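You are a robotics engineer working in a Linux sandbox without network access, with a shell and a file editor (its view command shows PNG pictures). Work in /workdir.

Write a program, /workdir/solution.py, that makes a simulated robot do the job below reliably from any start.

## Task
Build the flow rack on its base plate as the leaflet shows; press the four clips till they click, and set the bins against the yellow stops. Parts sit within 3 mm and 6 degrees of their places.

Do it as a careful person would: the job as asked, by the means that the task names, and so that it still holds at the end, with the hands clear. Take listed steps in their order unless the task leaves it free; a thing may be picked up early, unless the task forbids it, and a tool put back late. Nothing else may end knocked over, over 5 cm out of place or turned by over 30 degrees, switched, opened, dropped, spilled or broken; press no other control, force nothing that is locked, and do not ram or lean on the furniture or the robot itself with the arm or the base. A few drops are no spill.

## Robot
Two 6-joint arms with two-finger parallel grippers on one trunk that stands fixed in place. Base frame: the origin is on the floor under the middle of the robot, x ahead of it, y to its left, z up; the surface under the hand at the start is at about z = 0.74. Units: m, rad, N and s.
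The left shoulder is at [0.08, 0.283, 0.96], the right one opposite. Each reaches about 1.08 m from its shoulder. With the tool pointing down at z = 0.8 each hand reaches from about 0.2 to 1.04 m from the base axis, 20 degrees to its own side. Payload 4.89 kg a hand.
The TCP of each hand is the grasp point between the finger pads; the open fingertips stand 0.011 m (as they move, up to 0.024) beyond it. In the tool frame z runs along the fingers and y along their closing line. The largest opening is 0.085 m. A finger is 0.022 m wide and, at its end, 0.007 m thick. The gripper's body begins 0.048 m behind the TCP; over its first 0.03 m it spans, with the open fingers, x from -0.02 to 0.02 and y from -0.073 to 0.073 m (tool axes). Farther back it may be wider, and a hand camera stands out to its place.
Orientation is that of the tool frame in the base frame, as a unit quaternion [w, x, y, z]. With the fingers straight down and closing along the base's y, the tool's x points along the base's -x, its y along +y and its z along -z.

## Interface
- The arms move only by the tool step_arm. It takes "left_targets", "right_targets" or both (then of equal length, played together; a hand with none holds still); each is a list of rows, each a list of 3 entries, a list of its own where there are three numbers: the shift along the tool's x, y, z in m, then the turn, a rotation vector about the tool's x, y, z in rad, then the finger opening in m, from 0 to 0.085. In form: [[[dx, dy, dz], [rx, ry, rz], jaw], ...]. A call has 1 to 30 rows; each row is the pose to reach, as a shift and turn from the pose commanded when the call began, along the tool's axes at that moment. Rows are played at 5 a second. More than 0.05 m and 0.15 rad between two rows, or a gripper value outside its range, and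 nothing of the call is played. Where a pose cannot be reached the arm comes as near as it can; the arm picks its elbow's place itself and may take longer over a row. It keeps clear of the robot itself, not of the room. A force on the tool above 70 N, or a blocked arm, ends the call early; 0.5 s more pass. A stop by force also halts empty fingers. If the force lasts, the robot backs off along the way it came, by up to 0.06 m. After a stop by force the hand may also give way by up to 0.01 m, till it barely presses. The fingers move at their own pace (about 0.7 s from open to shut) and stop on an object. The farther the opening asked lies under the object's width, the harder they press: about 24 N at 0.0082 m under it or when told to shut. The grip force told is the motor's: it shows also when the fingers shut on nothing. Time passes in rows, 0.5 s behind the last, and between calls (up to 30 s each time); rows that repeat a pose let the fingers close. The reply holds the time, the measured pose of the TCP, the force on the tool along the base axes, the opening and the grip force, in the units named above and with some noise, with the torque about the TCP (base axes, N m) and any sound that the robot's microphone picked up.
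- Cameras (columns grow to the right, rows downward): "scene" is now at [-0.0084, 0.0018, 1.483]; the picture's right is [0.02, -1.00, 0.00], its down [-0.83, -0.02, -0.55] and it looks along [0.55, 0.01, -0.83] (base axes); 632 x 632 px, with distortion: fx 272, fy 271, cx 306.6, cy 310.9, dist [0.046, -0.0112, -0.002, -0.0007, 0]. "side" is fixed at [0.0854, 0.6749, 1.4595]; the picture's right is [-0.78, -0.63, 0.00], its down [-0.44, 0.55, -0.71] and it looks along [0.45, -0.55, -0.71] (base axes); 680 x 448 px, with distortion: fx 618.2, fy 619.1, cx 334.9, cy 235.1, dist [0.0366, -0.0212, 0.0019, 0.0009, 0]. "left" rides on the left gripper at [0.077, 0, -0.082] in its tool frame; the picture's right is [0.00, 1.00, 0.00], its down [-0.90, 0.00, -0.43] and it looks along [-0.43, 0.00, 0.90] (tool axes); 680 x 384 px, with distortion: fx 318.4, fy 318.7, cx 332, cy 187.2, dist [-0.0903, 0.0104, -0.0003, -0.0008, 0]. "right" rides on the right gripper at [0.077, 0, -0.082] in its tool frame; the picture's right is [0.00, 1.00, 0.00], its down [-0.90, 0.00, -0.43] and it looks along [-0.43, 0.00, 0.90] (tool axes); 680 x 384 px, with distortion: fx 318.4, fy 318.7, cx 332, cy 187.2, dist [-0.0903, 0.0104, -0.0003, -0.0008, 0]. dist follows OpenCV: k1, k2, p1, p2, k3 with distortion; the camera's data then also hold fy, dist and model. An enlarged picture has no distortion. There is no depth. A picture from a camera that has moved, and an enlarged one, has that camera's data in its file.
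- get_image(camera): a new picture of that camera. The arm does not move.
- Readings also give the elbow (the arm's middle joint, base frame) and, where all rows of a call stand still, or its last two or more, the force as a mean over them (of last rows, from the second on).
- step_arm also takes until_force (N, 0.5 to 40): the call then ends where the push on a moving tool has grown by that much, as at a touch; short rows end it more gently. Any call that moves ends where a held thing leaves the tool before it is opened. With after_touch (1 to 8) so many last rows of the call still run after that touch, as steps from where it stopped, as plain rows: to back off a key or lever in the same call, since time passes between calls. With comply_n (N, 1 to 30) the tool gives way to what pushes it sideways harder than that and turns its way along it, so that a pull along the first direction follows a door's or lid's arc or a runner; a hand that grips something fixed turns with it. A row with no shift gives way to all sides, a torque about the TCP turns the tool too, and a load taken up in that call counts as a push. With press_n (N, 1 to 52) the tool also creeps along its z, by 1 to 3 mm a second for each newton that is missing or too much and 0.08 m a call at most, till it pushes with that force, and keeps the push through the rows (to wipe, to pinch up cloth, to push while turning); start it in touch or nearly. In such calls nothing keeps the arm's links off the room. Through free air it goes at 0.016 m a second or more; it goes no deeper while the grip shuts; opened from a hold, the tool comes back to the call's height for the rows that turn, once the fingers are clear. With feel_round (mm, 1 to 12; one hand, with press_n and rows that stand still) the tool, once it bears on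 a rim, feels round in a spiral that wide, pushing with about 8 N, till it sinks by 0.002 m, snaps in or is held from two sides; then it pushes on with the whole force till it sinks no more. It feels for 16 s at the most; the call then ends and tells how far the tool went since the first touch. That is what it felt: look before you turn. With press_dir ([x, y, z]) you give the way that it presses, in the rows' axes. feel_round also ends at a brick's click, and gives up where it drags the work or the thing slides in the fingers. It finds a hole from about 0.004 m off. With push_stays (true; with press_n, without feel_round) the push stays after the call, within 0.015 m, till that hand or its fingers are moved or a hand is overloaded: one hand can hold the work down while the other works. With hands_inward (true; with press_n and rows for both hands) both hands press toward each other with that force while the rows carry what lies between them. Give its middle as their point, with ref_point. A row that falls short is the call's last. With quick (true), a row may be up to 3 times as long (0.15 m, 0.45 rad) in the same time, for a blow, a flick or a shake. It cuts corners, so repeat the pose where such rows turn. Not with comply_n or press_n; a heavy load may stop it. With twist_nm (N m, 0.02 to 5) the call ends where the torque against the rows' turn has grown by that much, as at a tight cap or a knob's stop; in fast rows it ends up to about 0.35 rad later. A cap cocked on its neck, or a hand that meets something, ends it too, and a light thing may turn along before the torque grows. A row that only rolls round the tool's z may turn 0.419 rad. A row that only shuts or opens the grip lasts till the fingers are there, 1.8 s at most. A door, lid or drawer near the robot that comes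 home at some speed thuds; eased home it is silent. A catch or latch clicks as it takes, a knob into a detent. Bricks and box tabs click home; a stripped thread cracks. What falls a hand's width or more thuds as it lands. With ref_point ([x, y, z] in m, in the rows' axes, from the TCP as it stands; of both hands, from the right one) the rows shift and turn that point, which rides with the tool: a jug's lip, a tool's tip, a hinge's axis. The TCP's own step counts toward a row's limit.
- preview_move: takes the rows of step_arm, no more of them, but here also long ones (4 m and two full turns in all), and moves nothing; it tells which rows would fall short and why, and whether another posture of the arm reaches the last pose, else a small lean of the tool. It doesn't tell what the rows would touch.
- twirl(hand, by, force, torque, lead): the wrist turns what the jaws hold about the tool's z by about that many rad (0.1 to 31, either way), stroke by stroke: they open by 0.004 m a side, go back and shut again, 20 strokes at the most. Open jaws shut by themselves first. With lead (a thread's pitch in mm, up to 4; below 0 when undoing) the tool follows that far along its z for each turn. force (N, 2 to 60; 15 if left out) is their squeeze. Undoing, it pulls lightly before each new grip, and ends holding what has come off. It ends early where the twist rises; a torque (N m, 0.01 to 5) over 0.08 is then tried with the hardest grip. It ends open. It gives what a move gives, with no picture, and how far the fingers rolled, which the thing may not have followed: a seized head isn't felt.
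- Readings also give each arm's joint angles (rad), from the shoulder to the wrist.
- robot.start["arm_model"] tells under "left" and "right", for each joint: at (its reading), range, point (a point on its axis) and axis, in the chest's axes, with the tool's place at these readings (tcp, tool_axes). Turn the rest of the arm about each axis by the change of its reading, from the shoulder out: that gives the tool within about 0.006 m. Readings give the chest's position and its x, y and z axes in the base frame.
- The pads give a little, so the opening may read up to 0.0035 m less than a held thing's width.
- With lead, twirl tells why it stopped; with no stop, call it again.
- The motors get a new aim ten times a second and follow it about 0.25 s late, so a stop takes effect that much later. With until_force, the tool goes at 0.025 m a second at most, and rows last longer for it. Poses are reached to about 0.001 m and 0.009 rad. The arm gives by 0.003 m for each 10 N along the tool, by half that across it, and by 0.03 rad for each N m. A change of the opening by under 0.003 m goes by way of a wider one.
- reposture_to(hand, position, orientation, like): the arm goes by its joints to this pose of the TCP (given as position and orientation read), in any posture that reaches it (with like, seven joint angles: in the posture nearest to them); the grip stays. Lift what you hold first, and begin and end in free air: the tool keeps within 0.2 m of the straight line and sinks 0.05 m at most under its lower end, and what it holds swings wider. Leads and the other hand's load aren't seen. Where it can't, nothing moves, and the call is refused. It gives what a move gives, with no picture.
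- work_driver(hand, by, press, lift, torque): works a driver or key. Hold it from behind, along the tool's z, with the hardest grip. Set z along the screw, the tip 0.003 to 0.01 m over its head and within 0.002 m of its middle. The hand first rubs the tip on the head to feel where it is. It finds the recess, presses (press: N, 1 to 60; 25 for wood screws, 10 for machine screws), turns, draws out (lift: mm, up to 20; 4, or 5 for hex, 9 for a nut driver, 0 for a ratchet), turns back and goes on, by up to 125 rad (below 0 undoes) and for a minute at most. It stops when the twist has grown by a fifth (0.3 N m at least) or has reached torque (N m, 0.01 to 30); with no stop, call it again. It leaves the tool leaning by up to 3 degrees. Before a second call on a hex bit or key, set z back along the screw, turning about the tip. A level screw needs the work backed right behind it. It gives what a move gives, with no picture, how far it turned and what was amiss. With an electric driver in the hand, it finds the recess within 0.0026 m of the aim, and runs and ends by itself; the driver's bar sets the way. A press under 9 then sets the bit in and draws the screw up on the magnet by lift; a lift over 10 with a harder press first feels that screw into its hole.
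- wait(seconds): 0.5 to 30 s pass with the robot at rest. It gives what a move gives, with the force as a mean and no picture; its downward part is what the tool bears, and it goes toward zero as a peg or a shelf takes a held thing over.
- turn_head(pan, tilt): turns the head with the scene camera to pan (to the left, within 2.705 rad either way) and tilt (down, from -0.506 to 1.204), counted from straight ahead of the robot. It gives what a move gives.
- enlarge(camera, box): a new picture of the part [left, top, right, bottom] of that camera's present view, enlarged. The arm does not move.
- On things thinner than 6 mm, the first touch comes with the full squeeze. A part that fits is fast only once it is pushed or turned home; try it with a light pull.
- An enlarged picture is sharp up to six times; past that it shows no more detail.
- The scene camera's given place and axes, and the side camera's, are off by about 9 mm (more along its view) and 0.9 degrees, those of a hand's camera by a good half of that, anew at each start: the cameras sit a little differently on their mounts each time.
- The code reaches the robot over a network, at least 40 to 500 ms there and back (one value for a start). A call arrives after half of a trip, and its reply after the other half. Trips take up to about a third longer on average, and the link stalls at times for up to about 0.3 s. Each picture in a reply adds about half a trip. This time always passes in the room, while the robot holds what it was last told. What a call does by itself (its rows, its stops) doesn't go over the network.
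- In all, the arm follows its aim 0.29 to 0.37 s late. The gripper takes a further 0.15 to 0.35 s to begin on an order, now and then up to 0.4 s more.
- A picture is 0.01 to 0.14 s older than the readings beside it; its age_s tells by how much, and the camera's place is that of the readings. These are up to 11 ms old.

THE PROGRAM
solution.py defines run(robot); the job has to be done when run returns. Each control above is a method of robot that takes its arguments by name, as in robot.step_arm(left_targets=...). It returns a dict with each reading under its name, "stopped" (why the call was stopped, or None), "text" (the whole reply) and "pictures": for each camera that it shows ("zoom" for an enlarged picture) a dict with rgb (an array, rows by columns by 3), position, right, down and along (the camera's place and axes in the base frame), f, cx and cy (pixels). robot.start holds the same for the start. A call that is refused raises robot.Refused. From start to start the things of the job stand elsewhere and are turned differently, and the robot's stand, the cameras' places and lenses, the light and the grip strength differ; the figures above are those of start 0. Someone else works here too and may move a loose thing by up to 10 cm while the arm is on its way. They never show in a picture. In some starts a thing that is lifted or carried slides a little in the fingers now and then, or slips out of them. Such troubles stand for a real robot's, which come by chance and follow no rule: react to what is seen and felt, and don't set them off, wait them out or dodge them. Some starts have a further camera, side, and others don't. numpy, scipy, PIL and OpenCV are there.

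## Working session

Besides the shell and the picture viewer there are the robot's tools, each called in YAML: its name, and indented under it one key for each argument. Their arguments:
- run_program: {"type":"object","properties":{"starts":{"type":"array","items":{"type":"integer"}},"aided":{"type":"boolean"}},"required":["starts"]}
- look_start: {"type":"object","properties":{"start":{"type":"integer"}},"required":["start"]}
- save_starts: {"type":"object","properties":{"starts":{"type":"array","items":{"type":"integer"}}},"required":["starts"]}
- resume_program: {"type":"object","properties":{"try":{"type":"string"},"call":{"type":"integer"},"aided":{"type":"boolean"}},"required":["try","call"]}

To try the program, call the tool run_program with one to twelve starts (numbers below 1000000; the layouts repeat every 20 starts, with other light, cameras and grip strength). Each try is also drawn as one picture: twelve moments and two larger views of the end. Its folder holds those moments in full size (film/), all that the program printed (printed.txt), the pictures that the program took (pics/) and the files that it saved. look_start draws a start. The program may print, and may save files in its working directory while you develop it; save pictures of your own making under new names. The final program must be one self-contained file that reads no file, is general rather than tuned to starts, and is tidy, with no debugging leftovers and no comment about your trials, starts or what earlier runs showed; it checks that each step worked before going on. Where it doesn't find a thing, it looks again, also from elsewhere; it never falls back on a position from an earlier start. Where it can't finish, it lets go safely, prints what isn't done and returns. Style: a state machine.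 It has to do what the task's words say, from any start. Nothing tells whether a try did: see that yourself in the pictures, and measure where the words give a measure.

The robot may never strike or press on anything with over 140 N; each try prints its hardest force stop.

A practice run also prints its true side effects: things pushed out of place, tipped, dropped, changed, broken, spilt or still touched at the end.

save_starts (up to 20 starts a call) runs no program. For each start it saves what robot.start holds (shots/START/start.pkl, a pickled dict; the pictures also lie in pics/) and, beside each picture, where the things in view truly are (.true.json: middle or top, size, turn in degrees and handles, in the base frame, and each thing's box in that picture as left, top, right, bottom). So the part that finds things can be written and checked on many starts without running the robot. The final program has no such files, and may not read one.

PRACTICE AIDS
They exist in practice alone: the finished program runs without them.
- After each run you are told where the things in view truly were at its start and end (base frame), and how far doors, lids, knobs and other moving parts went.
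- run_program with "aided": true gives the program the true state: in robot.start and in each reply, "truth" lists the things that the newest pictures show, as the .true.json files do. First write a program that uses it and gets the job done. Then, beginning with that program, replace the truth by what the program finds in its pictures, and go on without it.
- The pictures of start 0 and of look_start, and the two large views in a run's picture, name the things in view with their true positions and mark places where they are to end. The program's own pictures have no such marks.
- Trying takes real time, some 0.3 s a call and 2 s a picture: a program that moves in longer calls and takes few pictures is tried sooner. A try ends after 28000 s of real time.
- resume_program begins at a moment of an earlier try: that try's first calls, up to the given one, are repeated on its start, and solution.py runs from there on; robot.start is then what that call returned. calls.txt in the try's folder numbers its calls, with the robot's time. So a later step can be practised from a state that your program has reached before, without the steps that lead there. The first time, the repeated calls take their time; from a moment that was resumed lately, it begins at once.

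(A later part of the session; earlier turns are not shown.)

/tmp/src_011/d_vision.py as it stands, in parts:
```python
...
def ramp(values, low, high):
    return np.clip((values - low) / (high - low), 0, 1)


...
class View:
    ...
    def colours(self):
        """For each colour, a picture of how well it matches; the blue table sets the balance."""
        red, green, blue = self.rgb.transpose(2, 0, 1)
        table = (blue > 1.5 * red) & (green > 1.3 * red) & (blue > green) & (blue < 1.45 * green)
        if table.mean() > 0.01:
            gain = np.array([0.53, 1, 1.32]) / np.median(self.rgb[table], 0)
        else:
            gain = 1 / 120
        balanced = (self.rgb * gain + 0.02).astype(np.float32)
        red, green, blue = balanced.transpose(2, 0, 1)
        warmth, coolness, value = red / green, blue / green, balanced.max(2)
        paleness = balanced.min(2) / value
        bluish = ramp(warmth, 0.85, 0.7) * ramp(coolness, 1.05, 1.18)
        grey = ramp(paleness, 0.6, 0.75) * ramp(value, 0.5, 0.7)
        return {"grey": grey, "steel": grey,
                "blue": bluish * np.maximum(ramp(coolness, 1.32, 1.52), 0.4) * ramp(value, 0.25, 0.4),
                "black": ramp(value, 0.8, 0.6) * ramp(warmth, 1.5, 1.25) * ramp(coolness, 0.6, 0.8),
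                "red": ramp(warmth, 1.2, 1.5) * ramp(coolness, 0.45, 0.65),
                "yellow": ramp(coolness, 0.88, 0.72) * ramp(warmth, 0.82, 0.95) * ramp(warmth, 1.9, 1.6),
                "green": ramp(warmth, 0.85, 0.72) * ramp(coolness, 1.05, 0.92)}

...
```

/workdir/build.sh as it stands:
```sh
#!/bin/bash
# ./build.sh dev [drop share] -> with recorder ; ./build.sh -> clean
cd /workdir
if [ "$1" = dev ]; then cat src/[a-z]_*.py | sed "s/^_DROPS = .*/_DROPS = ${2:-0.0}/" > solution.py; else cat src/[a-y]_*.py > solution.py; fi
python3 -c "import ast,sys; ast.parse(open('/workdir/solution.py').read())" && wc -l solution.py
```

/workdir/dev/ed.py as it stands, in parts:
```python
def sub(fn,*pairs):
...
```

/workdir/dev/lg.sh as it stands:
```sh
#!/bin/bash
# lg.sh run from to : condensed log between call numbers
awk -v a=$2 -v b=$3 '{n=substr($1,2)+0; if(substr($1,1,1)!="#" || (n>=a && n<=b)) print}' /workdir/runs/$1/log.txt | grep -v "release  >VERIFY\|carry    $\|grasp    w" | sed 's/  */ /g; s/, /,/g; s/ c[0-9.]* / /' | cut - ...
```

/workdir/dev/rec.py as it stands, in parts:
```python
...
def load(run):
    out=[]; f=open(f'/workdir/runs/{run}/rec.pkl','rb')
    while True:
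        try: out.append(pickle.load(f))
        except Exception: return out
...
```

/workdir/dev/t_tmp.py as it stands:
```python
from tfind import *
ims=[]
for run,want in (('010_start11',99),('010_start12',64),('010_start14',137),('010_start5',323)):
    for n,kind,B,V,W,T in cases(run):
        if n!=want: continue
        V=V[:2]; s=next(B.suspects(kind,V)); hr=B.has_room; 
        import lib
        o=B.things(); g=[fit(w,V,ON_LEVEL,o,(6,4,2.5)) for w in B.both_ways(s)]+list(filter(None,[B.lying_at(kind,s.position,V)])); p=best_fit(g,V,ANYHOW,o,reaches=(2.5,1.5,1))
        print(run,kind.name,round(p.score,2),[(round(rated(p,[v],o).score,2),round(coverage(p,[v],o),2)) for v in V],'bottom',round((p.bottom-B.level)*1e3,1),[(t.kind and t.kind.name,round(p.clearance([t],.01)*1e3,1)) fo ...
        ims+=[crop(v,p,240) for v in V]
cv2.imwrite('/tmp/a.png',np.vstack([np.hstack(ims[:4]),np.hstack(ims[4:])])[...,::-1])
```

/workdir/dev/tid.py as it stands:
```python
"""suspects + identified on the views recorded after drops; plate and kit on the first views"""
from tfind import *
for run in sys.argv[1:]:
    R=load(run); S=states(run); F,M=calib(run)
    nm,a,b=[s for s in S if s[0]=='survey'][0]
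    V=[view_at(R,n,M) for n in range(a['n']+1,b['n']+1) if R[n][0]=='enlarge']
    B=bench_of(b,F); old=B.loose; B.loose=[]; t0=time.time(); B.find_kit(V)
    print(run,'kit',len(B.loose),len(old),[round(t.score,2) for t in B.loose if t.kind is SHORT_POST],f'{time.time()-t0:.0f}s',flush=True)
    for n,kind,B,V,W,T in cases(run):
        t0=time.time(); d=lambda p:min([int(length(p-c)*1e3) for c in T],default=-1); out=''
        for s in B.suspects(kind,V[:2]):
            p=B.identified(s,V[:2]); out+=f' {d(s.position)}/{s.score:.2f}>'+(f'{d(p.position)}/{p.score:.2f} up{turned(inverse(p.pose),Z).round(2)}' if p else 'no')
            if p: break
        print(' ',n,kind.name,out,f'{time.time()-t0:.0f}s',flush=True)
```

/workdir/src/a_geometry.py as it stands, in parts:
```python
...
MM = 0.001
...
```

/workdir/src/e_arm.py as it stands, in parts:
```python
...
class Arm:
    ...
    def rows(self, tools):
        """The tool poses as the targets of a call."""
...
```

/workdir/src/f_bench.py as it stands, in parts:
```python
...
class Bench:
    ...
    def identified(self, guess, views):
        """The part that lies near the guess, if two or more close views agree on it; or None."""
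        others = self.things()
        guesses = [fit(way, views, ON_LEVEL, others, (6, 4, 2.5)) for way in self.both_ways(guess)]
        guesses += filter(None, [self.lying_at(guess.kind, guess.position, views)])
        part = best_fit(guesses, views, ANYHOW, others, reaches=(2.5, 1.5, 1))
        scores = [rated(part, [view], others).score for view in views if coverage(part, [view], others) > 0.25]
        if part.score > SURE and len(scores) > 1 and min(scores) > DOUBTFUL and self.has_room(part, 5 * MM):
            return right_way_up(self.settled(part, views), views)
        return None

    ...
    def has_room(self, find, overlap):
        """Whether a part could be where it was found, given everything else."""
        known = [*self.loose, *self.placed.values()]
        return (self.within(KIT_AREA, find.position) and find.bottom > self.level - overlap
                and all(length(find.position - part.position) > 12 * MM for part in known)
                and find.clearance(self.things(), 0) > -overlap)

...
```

```bash
cd /workdir/dev; python3 - <<'EOF'
from ed import sub
sub('d_vision.py','"blue": bluish * np.maximum(ramp(coolness, 1.32, 1.52), 0.4) * ramp(value, 0.25, 0.4),',
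 '"blue": ramp(violet, 1.77, 1.89) * ramp(warmth, 1.1, 0.95) * ramp(value, 0.25, 0.4),',
 "        bluish = ramp(warmth, 0.85, 0.7) * ramp(coolness, 1.05, 1.18)\n","        violet = coolness + 0.7 * np.maximum(warmth, 0.53)\n")
sub('f_bench.py',"self.has_room(part, 5 * MM)","self.has_room(part, 12 * MM)")
EOF
export OMP_NUM_THREADS=1; (timeout 560 python3 tid.py 010_start11 010_start13 > /tmp/f1.txt 2>&1 & timeout 560 python3 tid.py 010_start14 010_start15 > /tmp/f2.txt 2>&1; wait); cat /tmp/f1.txt /tmp/f2.txt | grep "kit\|blue"; python3 t_tmp.py | head -1; python3 -c "
import cv2; im=cv2.imread('/tmp/a.png'); cv2.imwrite('/tmp/a.png',im[:240,:480])"
```

```text
010_start11 kit 19 19 [0.75, 0.67] 16s
  99 blue post  0/0.86>0/0.86 up[ 0.05 -0.17 -0.98] 5s
  261 blue post  1/0.80>1/0.80 up[-1. -0. -0.] 7s
010_start13 kit 19 19 [0.78, 0.61] 17s
010_start14 kit 19 19 [0.84, 0.57] 16s
010_start15 kit 19 19 [0.74, 0.7] 17s
  147 blue post  5/0.86>5/0.85 up[-0. -0.  1.] 1s
010_start11 blue post 0.86 [(0.85, np.float64(0.87)), (0.8, np.float64(0.87))] bottom 21.9 [('base plate', np.float64(-10.1))] [ 0.05 -0.17 -0.98]
```

View /tmp/a.png

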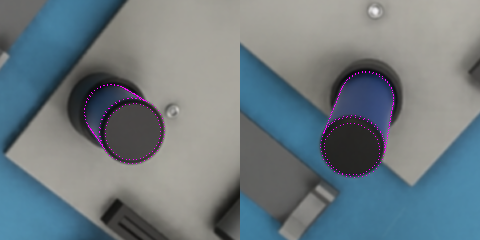

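```bash
cd /workdir; ./build.sh dev 0.3; rm -rf /tmp/src_011 runs/011_*; cp -r src /tmp/src_012
```

```text
2232 solution.py
```

run_program:
  starts: [16,17,18,19,0,1]
  aided: true

```text
start 16: the program ran to its end; ended at 1758 s after 786 calls; force stops 0; side effects: none; picture: runs/012_start16/film.png
truly, at the start (base frame, m): long cream post middle [0.563, 0.045, 0.787], turned 123.0 degrees; black pipe saddle middle [0.522, 0.079, 0.762], turned -38.0 degrees; long cream post middle [0.73, -0.101, 0.787], turned -151.0 degrees; black pipe saddle middle [0.622, -0.135, 0.762], turned 77.0 degrees; short blue post middle [0.365, 0.133, 0.775], turned -40.0 degrees; black pipe saddle middle [0.507, -0.004, 0.762], turned -31.0 degrees; short blue post middle [0.691, -0.052, 0.775], turned -49.0 degrees; black pipe saddle middle [0.692, -0.184, 0.762], turned -40.0 degrees; grey pipe rail middle [0.612, 0.216, 0.76], turned 45.0 degrees; grey pipe rail middle [0.839, -0.01, 0.76], turned 45.0 degrees; white glide track middle [0.577, 0.273, 0.759], turned -45.0 degrees; small red bin middle [0.456, 0.172, 0.761], turned 31.0 degrees; white glide track middle [0.904, -0.083, 0.759], turned -65.0 degrees; small yellow bin middle [0.809, -0.208, 0.761], turned 61.0 degrees; green sign middle [0.563, -0.059, 0.766], turned -45.0 degrees; steel pipe clip middle [0.611, 0.026, 0.753], turned -42.0 degrees
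truly, at the end (base frame, m): long cream post middle [0.839, 0.096, 0.795], turned 79.0 degrees; black pipe saddle middle [0.719, 0.216, 0.845], turned -45.0 degrees; long cream post middle [0.719, 0.216, 0.795], turned -112.0 degrees; black pipe saddle middle [0.839, 0.096, 0.845], turned 135.0 degrees; short blue post middle [0.627, 0.125, 0.783], turned -38.0 degrees; black pipe saddle middle [0.747, 0.005, 0.82], turned 135.0 degrees; short blue post middle [0.747, 0.004, 0.783], turned -75.0 degrees; black pipe saddle middle [0.627, 0.124, 0.82], turned -47.0 degrees; grey pipe rail middle [0.779, 0.156, 0.861], turned 135.0 degrees; grey pipe rail middle [0.688, 0.064, 0.836], turned 135.0 degrees; white glide track middle [0.705, 0.134, 0.862], turned -45.0 degrees; small red bin middle [0.666, 0.095, 0.876], turned -45.0 degrees; white glide track middle [0.757, 0.082, 0.862], turned -45.0 degrees; small yellow bin middle [0.717, 0.043, 0.876], turned -45.0 degrees; green sign middle [0.659, 0.037, 0.771], turned 135.0 degrees; steel pipe clip middle [0.627, 0.124, 0.841], turned -45.0 degrees
cream post (back left), carry: DROP cream post (back left) row 11/20 at [7.1, 73.9, 207.8]
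blue post (front left), carry: DROP blue post (front left) row 11/16 at [-64.0, 85.6, 156.7]
blue post (front right), carry: DROP blue post (front right) row 16/22 at [-55.3, -65.2, 138.0]
saddle (back left), carry: DROP saddle (back left) row 10/21 at [-71.6, 62.0, 145.5]
saddle (front right), release: the arm fell short
saddle (front right), carry: DROP saddle (front right) row 8/20 at [-133.8, 25.7, 111.4]
clip (front left), carry: DROP clip (front left) row 6/26 at [-196.7, -175.2, 101.5]
clip (front right), align: the part has slid too far in the fingers
sign (front slot), carry: DROP sign (front slot) row 13/33 at [-182.9, -0.8, 134.3]
The flow rack is built.

start 17: the program ran to its end; ended at 1462 s after 736 calls; force stops 0; side effects: fr clip is still touched; picture: runs/012_start17/film.png
truly, at the start (base frame, m): long cream post middle [0.274, -0.107, 0.787], turned 170.0 degrees; black pipe saddle middle [0.262, 0.104, 0.762], turned -179.0 degrees; long cream post middle [0.341, -0.115, 0.787], turned 20.0 degrees; black pipe saddle middle [0.251, -0.275, 0.762], turned -122.0 degrees; short blue post middle [0.386, 0.251, 0.775], turned -13.0 degrees; black pipe saddle middle [0.251, 0.18, 0.762], turned -87.0 degrees; short blue post middle [0.22, -0.044, 0.775], turned -60.0 degrees; black pipe saddle middle [0.225, -0.167, 0.762], turned 116.0 degrees; grey pipe rail middle [0.486, 0.17, 0.76], turned 0.0 degrees; grey pipe rail middle [0.496, -0.029, 0.762], turned 106.0 degrees; white glide track middle [0.515, 0.242, 0.759], turned -91.0 degrees; small red bin middle [0.333, 0.15, 0.761], turned -170.0 degrees; white glide track middle [0.495, -0.24, 0.759], turned -93.0 degrees; small yellow bin middle [0.341, -0.208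, 0.761], turned 0.0 degrees; green sign middle [0.256, 0.01, 0.766], turned -90.0 degrees; steel pipe clip middle [0.354, 0.046, 0.753], turned 24.0 degrees
truly, at the end (base frame, m): long cream post middle [0.561, 0.095, 0.795], turned -150.0 degrees; black pipe saddle middle [0.431, -0.075, 0.82], turned -90.0 degrees; long cream post middle [0.561, -0.075, 0.795], turned 30.0 degrees; black pipe saddle middle [0.431, 0.095, 0.82], turned -90.0 degrees; short blue post middle [0.431, 0.095, 0.783], turned -30.0 degrees; black pipe saddle middle [0.561, -0.075, 0.845], turned -90.0 degrees; short blue post middle [0.431, -0.075, 0.783], turned -71.0 degrees; black pipe saddle middle [0.561, 0.095, 0.845], turned 90.0 degrees; grey pipe rail middle [0.431, 0.01, 0.836], turned -90.0 degrees; grey pipe rail middle [0.561, 0.009, 0.861], turned 90.0 degrees; white glide track middle [0.515, 0.242, 0.759], turned -91.0 degrees; small red bin middle [0.333, 0.15, 0.761], turned -170.0 degrees; white glide track middle [0.495, -0.24, 0.759], turned -93.0 degrees; small yellow bin middle [0.341, -0.208, 0.761], turned 0.0 degrees; green sign middle [0.256, 0.01, 0.766], turned -90.0 degrees; steel pipe clip middle [0.565, -0.005, 0.761], turned -139.0 degrees
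 fell short
clip (front left), recover: the arm fell short
clip (front left), recover: the arm fell short
clip (front left), recover: the arm fell short
clip (front left), recover: the arm fell short
clip (front left), recover: the arm fell short
clip (front left), recover: the arm fell short
clip (front left), recover: the arm fell short
clip (front left), recover: the arm fell short
clip (front left), recover: the arm fell short
clip (front left), recover: the arm fell short
clip (front left), recover: the arm fell short
clip (front left), recover: the arm fell short
clip (front left), recover: the arm fell short
clip (front left), recover: the arm fell short
clip (front left), recover: the arm fell short
clip (front left), recover: the arm fell short
clip (front left), recover: the arm fell short
clip (front left), recover: the arm fell short
clip (front left), recover: the arm fell short
clip (front left), recover: the arm fell short
clip (front left), recover: the arm fell short
clip (front left), recover: the arm fell short
clip (front left), recover: the arm fell short
clip (front left), recover: the arm fell short
clip (front left), recover: the arm fell short
clip (front left), recover: the arm fell short
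clip (front left), recover: the arm fell short
clip (front left), recover: the arm fell short
clip (front left), recover: the arm fell short
clip (front left), recover: the arm fell short
clip (front left), recover: the arm fell short
clip (front left), recover: the arm fell short
clip (front left), recover: the arm fell short
clip (front left), recover: the arm fell short
clip (front left), recover: the arm fell short
clip (front left), recover: the arm fell short
clip (front left), recover: the arm fell short
clip (front left), recover: the arm fell short
clip (front left), recover: the arm fell short
clip (front left), recover: the arm fell short
clip (front left), recover: the arm fell short
clip (front left), recover: the arm fell short
clip (front left), recover: the arm fell short
clip (front left), recover: the arm fell short
clip (front left), recover: the arm fell short
clip (front left), withdraw: the arm fell short
clip (front left), withdraw: the arm fell short
clip (front left), withdraw: the arm fell short
clip (front left), withdraw: the arm fell short
clip (front left), withdraw: the arm fell short
Not done: clip (front left), clip (front right), track (left), track (right), yellow bin (right), red bin (left), sign (front slot).

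start 18: the program ran to its end; ended at 4207 s after 2655 calls; force stops 0; side effects: none; picture: runs/012_start18/film.png
truly, at the start (base frame, m): long cream post middle [0.338, -0.138, 0.787], turned 106.0 degrees; black pipe saddle middle [0.276, -0.179, 0.762], turned 27.0 degrees; long cream post middle [0.237, -0.567, 0.787], turned -1.0 degrees; black pipe saddle middle [0.264, -0.453, 0.762], turned 111.0 degrees; short blue post middle [0.34, -0.205, 0.775], turned -60.0 degrees; black pipe saddle middle [0.278, -0.1, 0.762], turned -93.0 degrees; short blue post middle [0.357, -0.369, 0.775], turned -155.0 degrees; black pipe saddle middle [0.333, -0.431, 0.762], turned -104.0 degrees; grey pipe rail middle [0.493, -0.314, 0.762], turned -92.0 degrees; grey pipe rail middle [0.486, -0.45, 0.76], turned 0.0 degrees; white glide track middle [0.496, -0.042, 0.759], turned -89.0 degrees; small red bin middle [0.35, -0.05, 0.761], turned -3.0 degrees; white glide track middle [0.494, -0.545, 0.759], turned -93.0 degrees; small yellow bin middle [0.315, -0.52, 0.761], turned 91.0 degrees; green sign middle [0.256, -0.29, 0.766], turned -90.0 degrees; steel pipe clip middle [0.301, -0.365, 0.753], turned -83.0 degrees
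truly, at the end (base frame, m): long cream post middle [0.561, -0.205, 0.795], turned 101.0 degrees; black pipe saddle middle [0.561, -0.375, 0.845], turned -90.0 degrees; long cream post middle [0.561, -0.375, 0.795], turned 36.0 degrees; black pipe saddle middle [0.431, -0.375, 0.82], turned 90.0 degrees; short blue post middle [0.431, -0.375, 0.783], turned -4.0 degrees; black pipe saddle middle [0.561, -0.205, 0.845], turned -90.0 degrees; short blue post middle [0.431, -0.205, 0.783], turned -141.0 degrees; black pipe saddle middle [0.431, -0.205, 0.82], turned 90.0 degrees; grey pipe rail middle [0.562, -0.291, 0.861], turned -90.0 degrees; grey pipe rail middle [0.431, -0.291, 0.836], turned 90.0 degrees; white glide track middle [0.494, -0.253, 0.862], turned -90.0 degrees; small red bin middle [0.438, -0.253, 0.876], turned -90.0 degrees; white glide track middle [0.494, -0.326, 0.862], turned -90.0 degrees; small yellow bin middle [0.439, -0.326, 0.876], turned -90.0 degrees; green sign middle [0.256, -0.29, 0.766], turned -90.0 degrees; steel pipe clip middle [0.431, -0.375, 0.841], turned -90.0 degrees
blue post (front left), carry: DROP blue post (front left) row 14/11 at [-66.0, 84.7, 119.0]
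clip (back left), carry: DROP clip (back left) row 11/26 at [-75.8, 214.0, 113.3]
clip (back right), carry: DROP clip (back right) row 9/35 at [-131.9, -65.4, 144.1]
clip (front left), carry: DROP clip (front left) row 14/17 at [-64.7, 84.1, 153.5]
clip (front left), carry: stopped in row 17 (right hand): the held thing left the tool; the commanded pose is now the measured one
clip (front left): the clip is not where it was
clip (front left), grasp: the fingers closed to 12 mm
clip (front left), grasp: the fingers closed to 12 mm
clip (front left), align: the part has slid too far in the fingers
The flow rack is built.

start 19: the program ran to its end; ended at 1416 s after 680 calls; force stops 0; side effects: none; picture: runs/012_start19/film.png
truly, at the start (base frame, m): long cream post middle [0.423, 0.065, 0.787], turned -34.0 degrees; black pipe saddle middle [0.373, -0.031, 0.762], turned -37.0 degrees; long cream post middle [0.592, -0.079, 0.787], turned 61.0 degrees; black pipe saddle middle [0.499, -0.159, 0.762], turned 46.0 degrees; short blue post middle [0.452, 0.004, 0.775], turned -46.0 degrees; black pipe saddle middle [0.33, 0.023, 0.762], turned -55.0 degrees; short blue post middle [0.561, -0.141, 0.775], turned -48.0 degrees; black pipe saddle middle [0.605, -0.254, 0.762], turned -111.0 degrees; grey pipe rail middle [0.506, 0.181, 0.76], turned 45.0 degrees; grey pipe rail middle [0.629, 0.075, 0.762], turned 10.0 degrees; white glide track middle [0.465, 0.274, 0.759], turned -48.0 degrees; small red bin middle [0.357, 0.141, 0.761], turned 43.0 degrees; white glide track middle [0.81, -0.066, 0.759], turned 177.0 degrees; small yellow bin middle [0.648, -0.159, 0.761], turned 57.0 degrees; green sign middle [0.457, -0.095, 0.766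], turned -45.0 degrees; steel pipe clip middle [0.492, -0.029, 0.753], turned 120.0 degrees
truly, at the end (base frame, m): long cream post middle [0.733, 0.061, 0.795], turned 30.0 degrees; black pipe saddle middle [0.613, 0.181, 0.845], turned -45.0 degrees; long cream post middle [0.612, 0.181, 0.795], turned 76.0 degrees; black pipe saddle middle [0.641, -0.031, 0.82], turned -45.0 degrees; short blue post middle [0.641, -0.031, 0.783], turned -165.0 degrees; black pipe saddle middle [0.733, 0.061, 0.845], turned -45.0 degrees; short blue post middle [0.521, 0.089, 0.783], turned -21.0 degrees; black pipe saddle middle [0.521, 0.09, 0.82], turned 136.0 degrees; grey pipe rail middle [0.581, 0.029, 0.836], turned 135.0 degrees; grey pipe rail middle [0.672, 0.122, 0.861], turned -45.0 degrees; white glide track middle [0.599, 0.099, 0.862], turned -45.0 degrees; small red bin middle [0.559, 0.061, 0.876], turned -45.0 degrees; white glide track middle [0.65, 0.048, 0.862], turned -45.0 degrees; small yellow bin middle [0.611, 0.009, 0.876], turned -45.0 degrees; green sign middle [0.553, 0.001, 0.771], turned 135.0 degrees; steel pipe clip middle [0.613, 0.181, 0.866], turned 135.0 degrees
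cream post (back right), carry: DROP cream post (back right) row 15/22 at [30.7, -61.5, 182.2]
blue post (front right), carry: DROP blue post (front right) row 12/14 at [-64.8, -85.2, 116.0]
clip (back left), carry: DROP clip (back left) row 13/21 at [10.1, 44.4, 183.0]
clip (back right), carry: DROP clip (back right) row 5/33 at [-226.9, 181.2, 102.4]
yellow bin (right), carry: DROP yellow bin (right) row 6/21 at [-122.6, -142.9, 182.3]
red bin (left), carry: DROP red bin (left) row 7/19 at [-103.4, 168.8, 182.4]
sign (front slot), carry: DROP sign (front slot) row 13/33 at [-182.5, -0.5, 133.4]
The flow rack is built.

start 0: the program ran to its end; ended at 1585 s after 692 calls; force stops 0; side effects: none; picture: runs/012_start0/film.png
truly, at the start (base frame, m): long cream post middle [0.382, -0.1, 0.787], turned -172.0 degrees; black pipe saddle middle [0.314, 0.142, 0.762], turned -69.0 degrees; long cream post middle [0.348, -0.227, 0.787], turned -42.0 degrees; black pipe saddle middle [0.303, -0.019, 0.762], turned -150.0 degrees; short blue post middle [0.38, 0.188, 0.775], turned -172.0 degrees; black pipe saddle middle [0.315, 0.242, 0.762], turned -165.0 degrees; short blue post middle [0.381, -0.03, 0.775], turned -91.0 degrees; black pipe saddle middle [0.307, -0.121, 0.762], turned -66.0 degrees; grey pipe rail middle [0.56, 0.124, 0.762], turned 125.0 degrees; grey pipe rail middle [0.536, -0.1, 0.76], turned 0.0 degrees; white glide track middle [0.539, 0.292, 0.759], turned -94.0 degrees; small red bin middle [0.396, 0.288, 0.761], turned 1.0 degrees; white glide track middle [0.667, -0.184, 0.759], turned 100.0 degrees; small yellow bin middle [0.431, -0.21, 0.761], turned -120.0 degrees; green sign middle [0.306, 0.06, 0.766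], turned -90.0 degrees; steel pipe clip middle [0.401, 0.123, 0.753], turned -87.0 degrees
truly, at the end (base frame, m): long cream post middle [0.611, -0.025, 0.795], turned -161.0 degrees; black pipe saddle middle [0.482, 0.145, 0.82], turned 89.0 degrees; long cream post middle [0.611, 0.145, 0.795], turned -10.0 degrees; black pipe saddle middle [0.611, -0.025, 0.845], turned 90.0 degrees; short blue post middle [0.481, 0.145, 0.783], turned -167.0 degrees; black pipe saddle middle [0.482, -0.025, 0.82], turned -90.0 degrees; short blue post middle [0.481, -0.025, 0.783], turned -86.0 degrees; black pipe saddle middle [0.611, 0.145, 0.845], turned -90.0 degrees; grey pipe rail middle [0.611, 0.06, 0.861], turned 90.0 degrees; grey pipe rail middle [0.482, 0.06, 0.836], turned 90.0 degrees; white glide track middle [0.543, 0.024, 0.862], turned -90.0 degrees; small red bin middle [0.488, 0.097, 0.876], turned -90.0 degrees; white glide track middle [0.543, 0.096, 0.862], turned -90.0 degrees; small yellow bin middle [0.488, 0.024, 0.876], turned -90.0 degrees; green sign middle [0.441, 0.06, 0.771], turned 90.0 degrees; steel pipe clip middle [0.482, -0.025, 0.841], turned 90.0 degrees
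saddle (back left), grasp: the fingers closed to 30 mm
saddle (back left), carry: DROP saddle (back left) row 16/21 at [47.7, 95.1, 169.0]
saddle (back right), carry: DROP saddle (back right) row 12/23 at [-46.7, -36.5, 126.2]
clip (front right), carry: DROP clip (front right) row 10/20 at [-124.3, 4.1, 155.6]
sign (front slot), carry: DROP sign (front slot) row 15/34 at [-176.9, -3.3, 132.3]
sign (front slot), carry: stopped in row 5 (left hand): the held thing left the tool; the commanded pose is now the measured one
The flow rack is built.

start 1: the program ran to its end; ended at 1911 s after 753 calls; force stops 0; side effects: none; picture: runs/012_start1/film.png
truly, at the start (base frame, m): long cream post middle [0.66, 0.144, 0.787], turned -78.0 degrees; black pipe saddle middle [0.666, -0.049, 0.762], turned -95.0 degrees; long cream post middle [0.918, -0.199, 0.787], turned -117.0 degrees; black pipe saddle middle [0.714, -0.175, 0.762], turned 9.0 degrees; short blue post middle [0.398, 0.105, 0.775], turned -10.0 degrees; black pipe saddle middle [0.478, 0.024, 0.762], turned -91.0 degrees; short blue post middle [0.575, 0.119, 0.775], turned 34.0 degrees; black pipe saddle middle [0.734, -0.093, 0.762], turned 105.0 degrees; grey pipe rail middle [0.768, 0.089, 0.762], turned 65.0 degrees; grey pipe rail middle [0.874, -0.045, 0.76], turned 45.0 degrees; white glide track middle [0.601, 0.262, 0.759], turned -43.0 degrees; small red bin middle [0.5, 0.152, 0.761], turned 36.0 degrees; white glide track middle [0.928, -0.097, 0.759], turned -42.0 degrees; small yellow bin middle [0.836, -0.231, 0.761], turned 139.0 degrees; green sign middle [0.598, -0.095, 0.766], turned -45.0 degrees; steel pipe clip middle [0.555, -0.017, 0.753], turned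 134.0 degrees
truly, at the end (base frame, m): long cream post middle [0.754, 0.181, 0.795], turned -82.0 degrees; black pipe saddle middle [0.874, 0.061, 0.845], turned 135.0 degrees; long cream post middle [0.874, 0.061, 0.795], turned -135.0 degrees; black pipe saddle middle [0.782, -0.031, 0.82], turned 135.0 degrees; short blue post middle [0.782, -0.031, 0.783], turned -44.0 degrees; black pipe saddle middle [0.754, 0.181, 0.845], turned -45.0 degrees; short blue post middle [0.662, 0.089, 0.783], turned 35.0 degrees; black pipe saddle middle [0.662, 0.089, 0.82], turned 135.0 degrees; grey pipe rail middle [0.814, 0.121, 0.861], turned -45.0 degrees; grey pipe rail middle [0.721, 0.03, 0.836], turned 135.0 degrees; white glide track middle [0.739, 0.1, 0.862], turned -45.0 degrees; small red bin middle [0.699, 0.061, 0.876], turned -45.0 degrees; white glide track middle [0.792, 0.047, 0.862], turned -45.0 degrees; small yellow bin middle [0.752, 0.008, 0.876], turned -45.0 degrees; green sign middle [0.694, 0.001, 0.771], turned 135.0 degrees; steel pipe clip middle [0.874, 0.061, 0.866], turned -45.0 degrees
saddle (front left), carry: DROP saddle (front left) row 7/19 at [-128.9, -37.0, 109.9]
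rail (front), carry: DROP rail (front) row 18/22 at [-64.4, 27.9, 162.3]
saddle (front right): not seen in its place
saddle (front left): not seen in its place
clip (front right), align: the part has slid too far in the fingers
track (left), carry: DROP track (left) row 17/18 at [-28.5, 37.1, 173.6]
red bin (left), carry: DROP red bin (left) row 7/19 at [-98.1, 172.4, 183.0]
track (left): not seen in its place
sign (front slot), carry: DROP sign (front slot) row 5/33 at [-213.2, -1.5, 100.3]
The flow rack is built.
```

```bash
cd /workdir; grep -c "GAVE UP" runs/012*/log.txt; head -20 runs/012_start17/printed.txt | cut -c1-150; dev/lg.sh 012_start17 440 660 190 | grep -v "recover !!" | head -60
```

```text
runs/012_start0/log.txt:0
runs/012_start1/log.txt:0
runs/012_start16/log.txt:0
runs/012_start17/log.txt:5
runs/012_start18/log.txt:1
runs/012_start19/log.txt:0
saddle (back right), carry: DROP saddle (back right) row 17/24 at [7.9, -63.3, 163.0]
saddle (front left), carry: the arm fell short
saddle (front left), carry: the arm fell short
rail (front), carry: DROP rail (front) row 14/20 at [-50.5, 45.7, 156.1]
clip (back right), carry: DROP clip (back right) row 7/22 at [-75.5, -11.5, 172.8]
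clip (front left), carry: DROP clip (front left) row 14/34 at [-108.8, 1.6, 159.1]
clip (front left), align: the part has slid too far in the fingers
clip (front left), seat: the arm fell short
clip (front left), recover: the arm fell short
clip (front left), recover: the arm fell short
clip (front left), recover: the arm fell short
clip (front left), recover: the arm fell short
clip (front left), recover: the arm fell short
clip (front left), recover: the arm fell short
clip (front left), recover: the arm fell short
clip (front left), recover: the arm fell short
clip (front left), recover: the arm fell short
clip (front left), recover: the arm fell short
clip (front left), recover: the arm fell short
clip (front left), recover: the arm fell short
#440 884+0 align inhand [0.1,-0.1,-1.5] [-0.0,-0.9,0.1] s0.82
#441 884+6 seat off [-0.3,-0.6,0.3] [0.0,0.2,0.0] F[-1.2,0.0,1.5] click False
#445 894+0 verify >CHOOSE s0.82 [-0.0,0.6,0.0] [0.0,0.0,-0.0]
#446 894+0 choose clip (back left) left clip at [283.6,-195.9,752.3] -> clip (back left) h0.0 w43 tilt 0/0 gap 6.0/6.0
#448 894+10 approach s0.76->0.81 [-0.1,-0.1,0.0]
#456 920+0 align inhand [-0.1,-0.1,-0.5] [0.0,-0.2,0.2] s0.73
#457 920+6 seat off [0.8,-0.3,0.2] [0.2,0.1,-0.2] F[0.4,-0.7,1.5] click True
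#461 932+0 verify >CHOOSE 
#461 932+0 choose clip (back right) left clip at [353.0,45.5,752.3] -> clip (back right) h1.5 w43 tilt 0/0 gap 6.0/6.0
#463 932+10 approach s0.73->0.81 [0.0,0.2,0.0]
#469 951+7 carry >!!Halted: DROP clip (back right) row 7/22 at [-75.5,-11.5,172.8] 
#473 958+2 recover 
#485 examine clip s0.52 OK s0.80 [233.1,250.8,752.3] up [-0.0,0.0,1.0]
#497 examine clip s0.63 OK s0.74 [564.8,-5.3,760.3] up [-0.0,0.0,-1.0]
#474 960+76 search >CHOOSE lack [] 
#503 1036+17 choose clip (back right) right clip at [233.1,250.8,752.3] -> clip (back right) h1.5 w43 tilt 15/15 gap 6.0/6.0
#516 1052+28 approach s0.80->0.81 [-0.4,0.3,0.0]
#526 1099+0 align inhand [0.1,0.5,-0.6] [-0.0,0.4,-0.4] s0.72
#527 1099+6 seat off [-0.7,-0.2,-0.3] [-0.1,0.0,-0.0] F[0.2,0.2,0.5] click True
#531 1110+0 verify >CHOOSE 
#531 1110+0 choose clip (front left) right clip at [349.5,-54.6,752.3] -> clip (front left) h3.0 w43 tilt 15/15 gap 1.5/6.0
#533 1110+14 approach s0.75->0.73 [-0.2,0.2,0.0]
#540 1134+8 carry >!!Halted: DROP clip (front left) row 14/34 at [-108.8,1.6,159.1] 
#544 1142+2 recover 
#555 examine clip s0.49 no s0.51 [542.8,23.6,843.1] up [0.98,0.02,0.22]
#566 examine clip s0.39 no s0.34 [567.8,99.5,752.5] up [-0.16,-0.81,0.56]
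#583 examine clip s0.58 no s0.35 [472.9,95.4,826.2] up [-0.01,-0.48,-0.88]
#591 examine clip s0.57 OK s0.62 [245.9,-164.4,751.8] up [0.0,1.0,0.0]
#545 1144+170 search >CHOOSE lack [] 
#634 1314+18 choose clip (front left) left clip at [245.9,-164.4,751.8] -> clip (front left) h3.0 w43 tilt 30/60 gap 6.0/6.0
#642 1332+10 approach s0.62->0.65 [0.1,0.2,0.0]
#651 1358+0 align >!!Halted: the part has slid too far in the fingers inhand SLID [1.6,0.1,-3.3] [-0.0,-4.5,-0.5] s0.70
#652 1358+2 recover >CARRY 
#655 1367+0 align inhand SLID [-1.7,0.1,4.2] [0.0,5.1,-0.4] s0.80
#656 1367+5 seat >!!Halted: the arm fell short off [-0.0,-0.8,-0.6] [-0.2,0.1,0.0] F[0.4,0.0,-0.2] click False
#658 1372+3 recover >!!Halted: the arm fell short 
#660 1375+1 recover >!!Halted: the arm fell short 
GAVE UP clip (front left)
GAVE UP clip (front left)
GAVE UP clip (front left)
GAVE UP clip (front left)
GAVE UP clip (front left)
```

```bash
cd /workdir/dev; cat > t_tmp.py <<'EOF'
from rec import *
for run in ('012_start17','012_start16'):
    R=load(run); k=0
    for n,(nm,kw,r) in enumerate(R):
        if nm=='step_arm' and isinstance(r,dict) and 'out of reach' in r['text']:
            k+=1
            if k>5: continue
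            side='left' if 'left_targets' in kw else 'right'; rows=kw[side+'_targets']
            import re
            print(run,n,side,len(rows),np.round(rows[-1][0],4),rows[-1][2],np.round(r[side+'_position'],3),r[side+'_joint angles'],[l for l in r['text'].split('\n') if 'reach' in l][0][:420])
EOF
python3 t_tmp.py; python3 -c "
import pickle; s=pickle.load(open('../shots/0/start.pkl','rb')); print(s['arm_model']['left']['range'],s['arm_model']['right']['range'])"
```

```text
012_start17 207 left 29 [ 0.3688 -0.0443 -0.2043] 0.0306 [ 0.255 -0.275  0.848] [1.031, 0.637, 0.0, 1.567, 2.323, 1.339, -1.08] left hand out of reach, approached as far as the arm can: row 3 (row 3: the arm would meet the other arm; short by 0.003 m and 0.0 rad)
012_start17 245 left 29 [ 0.3697 -0.0417 -0.2045] 0.0306 [ 0.249 -0.273  0.846] [1.037, 0.632, 0.0, 1.587, 2.344, 1.339, -1.073] left hand out of reach, approached as far as the arm can: row 3 (row 3: the arm would meet the other arm; short by 0.005 m and 0.0 rad)
012_start17 658 left 17 [ 0.0195 -0.      0.0328] 0.0306 [ 0.239 -0.156  0.774] [1.094, 0.642, 0.0, 2.154, 3.321, 1.691, 0.206] left hand out of reach, approached as far as the arm can: row 7 (row 7: the arm would meet the robot's body; short by 0.003 m and 0.0 rad)
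012_start17 660 left 9 [0.0172 0.     0.0289] 0.0306 [ 0.239 -0.156  0.774] [1.094, 0.642, 0.0, 2.154, 3.321, 1.691, 0.206] left hand out of reach, approached as far as the arm can: row 1 (row 1: the arm would meet the robot's body; short by 0.005 m and 0.0 rad)
012_start17 661 left 9 [0.0172 0.     0.0289] 0.0306 [ 0.239 -0.156  0.774] [1.094, 0.642, 0.0, 2.154, 3.321, 1.691, 0.206] left hand out of reach, approached as far as the arm can: row 1 (row 1: the arm would meet the robot's body; short by 0.005 m and 0.0 rad)
012_start16 317 right 9 [ 0.   0.  -0.1] 0.048 [0.428 0.119 0.834] [1.049, 0.782, 0.0, 1.471, 1.937, 2.433, -1.164] right hand out of reach, approached as far as the arm can: row 7 (row 7: the arm would meet the other arm; short by 0.004 m and 0.0 rad)
[[-2.96706, 2.96706], [-1.65806, 1.95477], [0.0, 0.0], [0.03491, 2.86234], [-1.15192, 4.76475], [-2.96706, 2.96706], [-3.05433, 3.05433]] [[-2.96706, 2.96706], [-1.65806, 1.95477], [0.0, 0.0], [0.03491, 2.86234], [-1.15192, 4.76475], [-2.96706, 2.96706], [-3.05433, 3.05433]]
```

```bash
cd /workdir; grep -n "DROP clip (front left\|GAVE" runs/012_start18/log.txt | cut -c1-80; dev/lg.sh 012_start18 0 3000 175 | sed -n '/DROP clip (front left/,/choose clip (front right)/p' | grep -v "recover $" | head -50;  dev/lg.sh 012_start18 0 3000 150 | sed -n '/choose sign/,$p' | head -14
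```

```text
140:#429    836+7   c0.0  carry    >!!Halted: DROP clip (front left) row 14/17 a
342:GAVE UP sign (front slot)
#429 836+7 carry >!!Halted: DROP clip (front left) row 14/17 at [-64.7,84.1,153.5] 
#445 examine clip s0.39 no s0.23 [484.2,-358.5,867.0] up [-0.93,0.34,-0.15]
#451 examine clip s0.38 no s0.45 [432.1,-344.2,889.1] up [0.22,0.0,-0.98]
#458 examine clip s0.34 no s0.37 [402.9,-380.4,883.3] up [-0.94,0.33,-0.09]
#472 examine clip s0.53 no s0.52 [388.2,-224.6,767.3] up [-0.18,-0.08,0.98]
#478 examine clip s0.47 no s0.34 [398.3,-203.8,798.5] up [0.92,0.07,-0.38]
#484 examine clip s0.41 no s0.56 [414.7,-305.3,873.2] up [-0.9,-0.41,0.17]
#491 examine clip s0.41 no s0.41 [396.9,-191.4,817.1] up [-0.2,-0.14,0.97]
#434 845+176 search >SURVEY lack [('clip',1)] 
#530 examine clip s0.51 OK s0.72 [574.1,-46.3,762.8] up [0.02,-0.64,-0.77]
#498 1021+64 survey lack [] tra0.88 red0.83 tra0.78 sig0.77 cli0.81 yel0.79 cli0.72
#537 1085+0 choose clip (front left) right clip at [307.8,-390.4,752.8] -> [325.9,-289.9,761.6] h8.0 w24 tilt 30/60 gap 6.0/6.0
#539 1085+19 approach s0.81->0.83 [0.3,-0.1,0.0]
#545 1113+9 carry >!!Halted: stopped in row 17 (right hand): the held thing left the tool; the commanded pose is now the measured one 
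#561 examine clip s0.68 OK s0.79 [339.3,-254.7,751.6] up [0.01,0.0,-1.0]
#549 1124+54 search >CHOOSE lack [] 
#567 1177+0 choose clip (front left) >SHOVE right clip at [574.1,-46.3,762.8] -> [619.1,-124.3,762.8]
#569 1177+30 shove >SEARCH 
#582 examine clip s0.40 OK s0.49 [523.6,-41.0,867.0] up [-0.69,0.04,0.72]
#575 1207+43 search >CHOOSE lack [] 
#589 1250+0 choose clip (front left) right clip at [523.6,-41.0,867.0] -> clip (front left) h0.0 w43 tilt 44/0 gap 6.0/6.0
#591 1250+7 approach >SEARCH s0.49->0.49 [0.0,0.0,0.0]
#600 examine clip s0.56 no s0.24 [499.9,-191.7,798.5] up [-0.88,-0.47,-0.09]
#607 examine clip s0.44 no s0.36 [468.8,-178.5,814.3] up [0.7,0.5,-0.51]
#615 examine clip s0.43 OK s0.50 [564.9,-29.0,764.6] up [-0.94,-0.03,-0.35]
#594 1256+74 search >CHOOSE lack [] 
#622 1331+14 choose clip (front left) left clip at [339.3,-254.7,751.6] -> [285.9,-169.9,752.8] h0.0 w43 tilt 1/0 gap 6.0/6.0
#633 1345+34 approach s0.79->0.70 [0.0,-0.2,0.0]
#642 1391+0 align inhand [0.2,0.1,-0.9] [0.0,0.3,-0.3] s0.79
#643 1391+5 seat off [-0.8,0.0,0.9] [0.2,0.2,-0.3] F[-0.7,0.4,1.0] click False
#647 examine clip s0.00 OK s0.85 [285.3,-170.1,752.8] up [0.0,0.0,-1.0]
#645 1396+17 release >CHOOSE 
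#660 1413+0 choose clip (front left) left clip at [564.9,-29.0,764.6] -> [245.8,-90.0,761.6] h8.0 w24 tilt 10/30 gap 6.0/6.0
#662 1413+15 approach s0.50->0.46 [-2.8,0.1,0.0]
#665 1428+9 grasp >!!Halted: the fingers closed to 12 mm w12.1
#676 examine clip s0.48 no s0.36 [636.3,8.2,909.0] up [-0.91,-0.1,0.41]
#683 examine clip s0.44 OK s0.55 [567.3,-25.9,759.9] up [-0.99,0.0,-0.1]
#669 1439+52 search >CHOOSE lack [] 
#690 1491+21 choose clip (front left) right clip at [285.3,-170.1,752.8] -> [285.9,-169.9,752.3] h1.5 w43 tilt 30/60 gap 6.0/6.0
#702 1512+25 approach s0.85->0.76 [0.1,0.1,0.0]
#710 1553+0 align inhand [-1.0,0.1,1.1] [0.0,-0.7,-0.1] s0.83
#711 1553+4 seat off [0.3,-0.0,0.7] [0.1,0.0,-0.0] F[0.3,-0.6,0.3] click False
#715 examine clip s0.00 OK s0.69 [285.6,-170.6,752.3] up [0.0,1.0,0.0]
#713 1558+18 release >CHOOSE 
#723 1576+8 choose clip (front left) left clip at [567.3,-25.9,759.9] -> [245.8,-90.0,761.6] h8.0 w24 tilt 24/30 gap 6.0/6.0
#731 1584+20 approach s0.55->0.34 [-0.0,0.2,0.0]
#735 1603+10 grasp >!!Halted: the fingers closed to 12 mm w12.1
#747 examine clip s0.60 OK s0.62 [414.9,-31.7,763.9] up [-0.94,-0.04,-0.34]
#739 1615+26 search >CHOOSE lack [] 
#753 1641+0 choose clip (front left) left clip at [285.6,-170.6,752.3] -> [285.8,-129.9,752.3] h0.0 w43 tilt 0/0 gap 6.0/6.0
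#973 2065+5 choose sign (front slot) >SHOVE right sign at [255.6,-289.7,766.3] -> [210.6,-289.7,766.3]
#1221 2070+718 shove >SEARCH 
#1240 examine sign s0.85 OK s0.88 [255.9,-289.6,764.8] up [0.04,-0.01,-1.0]
#1227 2788+41 search >CHOOSE lack [] 
#1254 2830+12 choose sign (front slot) >SHOVE left sign at [255.9,-289.6,764.8] -> [210.9,-289.6,764.8]
#1296 2841+122 shove >SEARCH 
#1407 examine sign s0.77 OK s0.88 [255.2,-289.8,766.2] up [0.02,-0.0,1.0]
#1303 2963+50 search >CHOOSE lack [] 
#1444 3013+13 choose sign (front slot) >SHOVE right sign at [255.2,-289.8,766.2] -> [210.2,-289.9,766.2]
#1450 3026+25 shove >SEARCH 
#1489 examine sign s0.83 OK s0.88 [255.6,-289.6,765.6] up [0.04,0.0,1.0]
#1456 3051+44 search >CHOOSE lack [] 
#1508 3095+16 choose sign (front slot) >SHOVE left sign at [255.6,-289.6,765.6] -> [210.6,-289.6,765.6]
#1514 3111+31 shove >SEARCH 
```

```bash
cd /workdir/dev; sed -n 1,60p rec.py | cut -c1-220; cat > t_tmp.py <<'EOF'
from rec import *
import re
R=load('012_start18'); C=Counter()
for n in range(974,1222):
    nm,kw,r=R[n]
    if nm=='preview_move':
        t=r['text']
        if n<978: print(n,list(kw),t[:700])
        C[(list(kw)[0],tuple(sorted(set(re.findall(r"row \d+: ([^;]*);",t)))))]+=1
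print(C)
EOF
python3 t_tmp.py
```

```text
from lib import *
import sys
def load(run):
    out=[]; f=open(f'/workdir/runs/{run}/rec.pkl','rb')
    while True:
        try: out.append(pickle.load(f))
        except Exception: return out
def unpack(r):
    if isinstance(r,str): return r
    return {**r,'pictures':{c:{**p,'rgb':cv2.imdecode(p['rgb'],1)} for c,p in r['pictures'].items()}}
def pic(R,n): return next(iter(unpack(R[n][2])['pictures'].values()))
def tool(r,side): return pose(r[side+'_position'],Rotation.from_quat(np.roll(r[side+'_orientation'],-1)).as_rotvec())
def calls(R,a,b):
    for n in range(a,b+1):
        name,kw,r=R[n]
        if isinstance(r,str): print(n,name,'REFUSED',r[:200]); continue
        if name=='step_arm':
            s='left' if 'left_targets' in kw else 'right'; rows=kw[s+'_targets']
            print(n,f"t{r['t']:.0f}",s[0],len(rows),'rows',(np.array(rows[-1][0])*1000).round(1),f'j{rows[-1][2]*1000:.0f}',{k:v for k,v in kw.items() if 'targets' not in k} or '','->',(np.array(r[s+'_position'])*1000).r
        elif name=='preview_move': print(n,name,r['text'][:150].replace('\n',' '))
        else: print(n,name,kw)
class Stop(BaseException): pass
class Replay:
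    class Refused(Exception): pass
    def __init__(s,R,until): s.R=R; s.n=0; s.until=until; s.start=unpack(R[0][2]); s.t=0
    def __getattr__(s,name):
        def call(**kw):
            if s.n>=s.until or s.n+1>=len(s.R): raise Stop
            s.n+=1; nm,k,r=s.R[s.n]
            if nm!=name: print('DIVERGED',s.n,nm,name); raise Stop
            if isinstance(r,str): raise s.Refused(r)
            return unpack(r)
        return call
def calib(run):
    import re
    l=[x for x in open(f'/workdir/runs/{run}/log.txt') if 'calibrate' in x][-1]
    v=[eval(x) for x in re.findall(r'\[[^\]]*\]',l)]
    return np.load(f'/workdir/runs/{run}/frame.npy'),{'left':pose(np.array(v[1])*MM,np.radians(v[2])),'right':pose(np.array(v[3])*MM,np.radians(v[4]))}
def reading_before(R,n):
    while isinstance(R[n][2],str) or 'left_position' not in R[n][2]: n-=1
    return R[n][2]
def view_at(R,n,mounts):
    side=R[n][1]['camera']; r=reading_before(R,n); p=pic(R,n); T=tool(r,side)
    told=camera_pose_of(p); told[:3,3]=moved(T,CAMERA[:3,3])
    v=View(p,told,[gripper(T,float(np.clip(r[side+'_grip_width'],0,.085)),False)],mounts[side]); v.tool=T; v.side=side; return v
def truth(R,n):
    while n>=0 and (isinstance(R[n][2],str) or not R[n][2].get('truth')): n-=1
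    return R[n][2]['truth']
def save(ims,cols=2,fn='/tmp/a.png',w=None):
    if w: ims=[cv2.resize(i,(w,int(i.shape[0]*w/i.shape[1])),interpolation=cv2.INTER_AREA) for i in ims]
    sheet(ims,cols,fn)
if __name__=='__main__':
    R=load(sys.argv[1])
    if sys.argv[2]=='p':
        ims=[]
        for n in map(int,sys.argv[3:]):
            im=pic(R,n)['rgb'].copy(); cv2.putText(im,str(n),(5,20),0,0.7,(255,255,0),2); ims.append(im)
        save(ims,2 if len(ims)>1 else 1,w=680)
    else: calls(R,int(sys.argv[2]),int(sys.argv[3]))
KINDS={k.name:k for k in [*KIT,LEAFLET,PLATE]}
974 ['right_targets'] every row is in reach
976 ['left_targets'] left hand would fall short: row 12, 13 (row 12: the arm would meet the other arm; short by 0.013 m and 0.017 rad; another posture of the arm reaches the last pose)
977 ['left_targets'] left hand would fall short: row 12, 13, 14, 15, 16, 17, 18, 19, 20, 21 (row 12: the arm would meet the other arm; short by 0.03 m and 0.07 rad; no clear posture reaches the last pose from here; it does with the tool turned by [-0.227, 0.0, -0.14] rad about the base axes)
Counter({('left_targets', ('the arm would meet the other arm',)): 83, ('right_targets', ("the arm would meet the robot's body",)): 60, ('right_targets', ()): 42, ('left_targets', ("the arm would meet the robot's body",)): 39, ('left_targets', ()): 22, ('right_targets', ('joint 6 at its end (1 is at the shoulder)',)): 1})
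```

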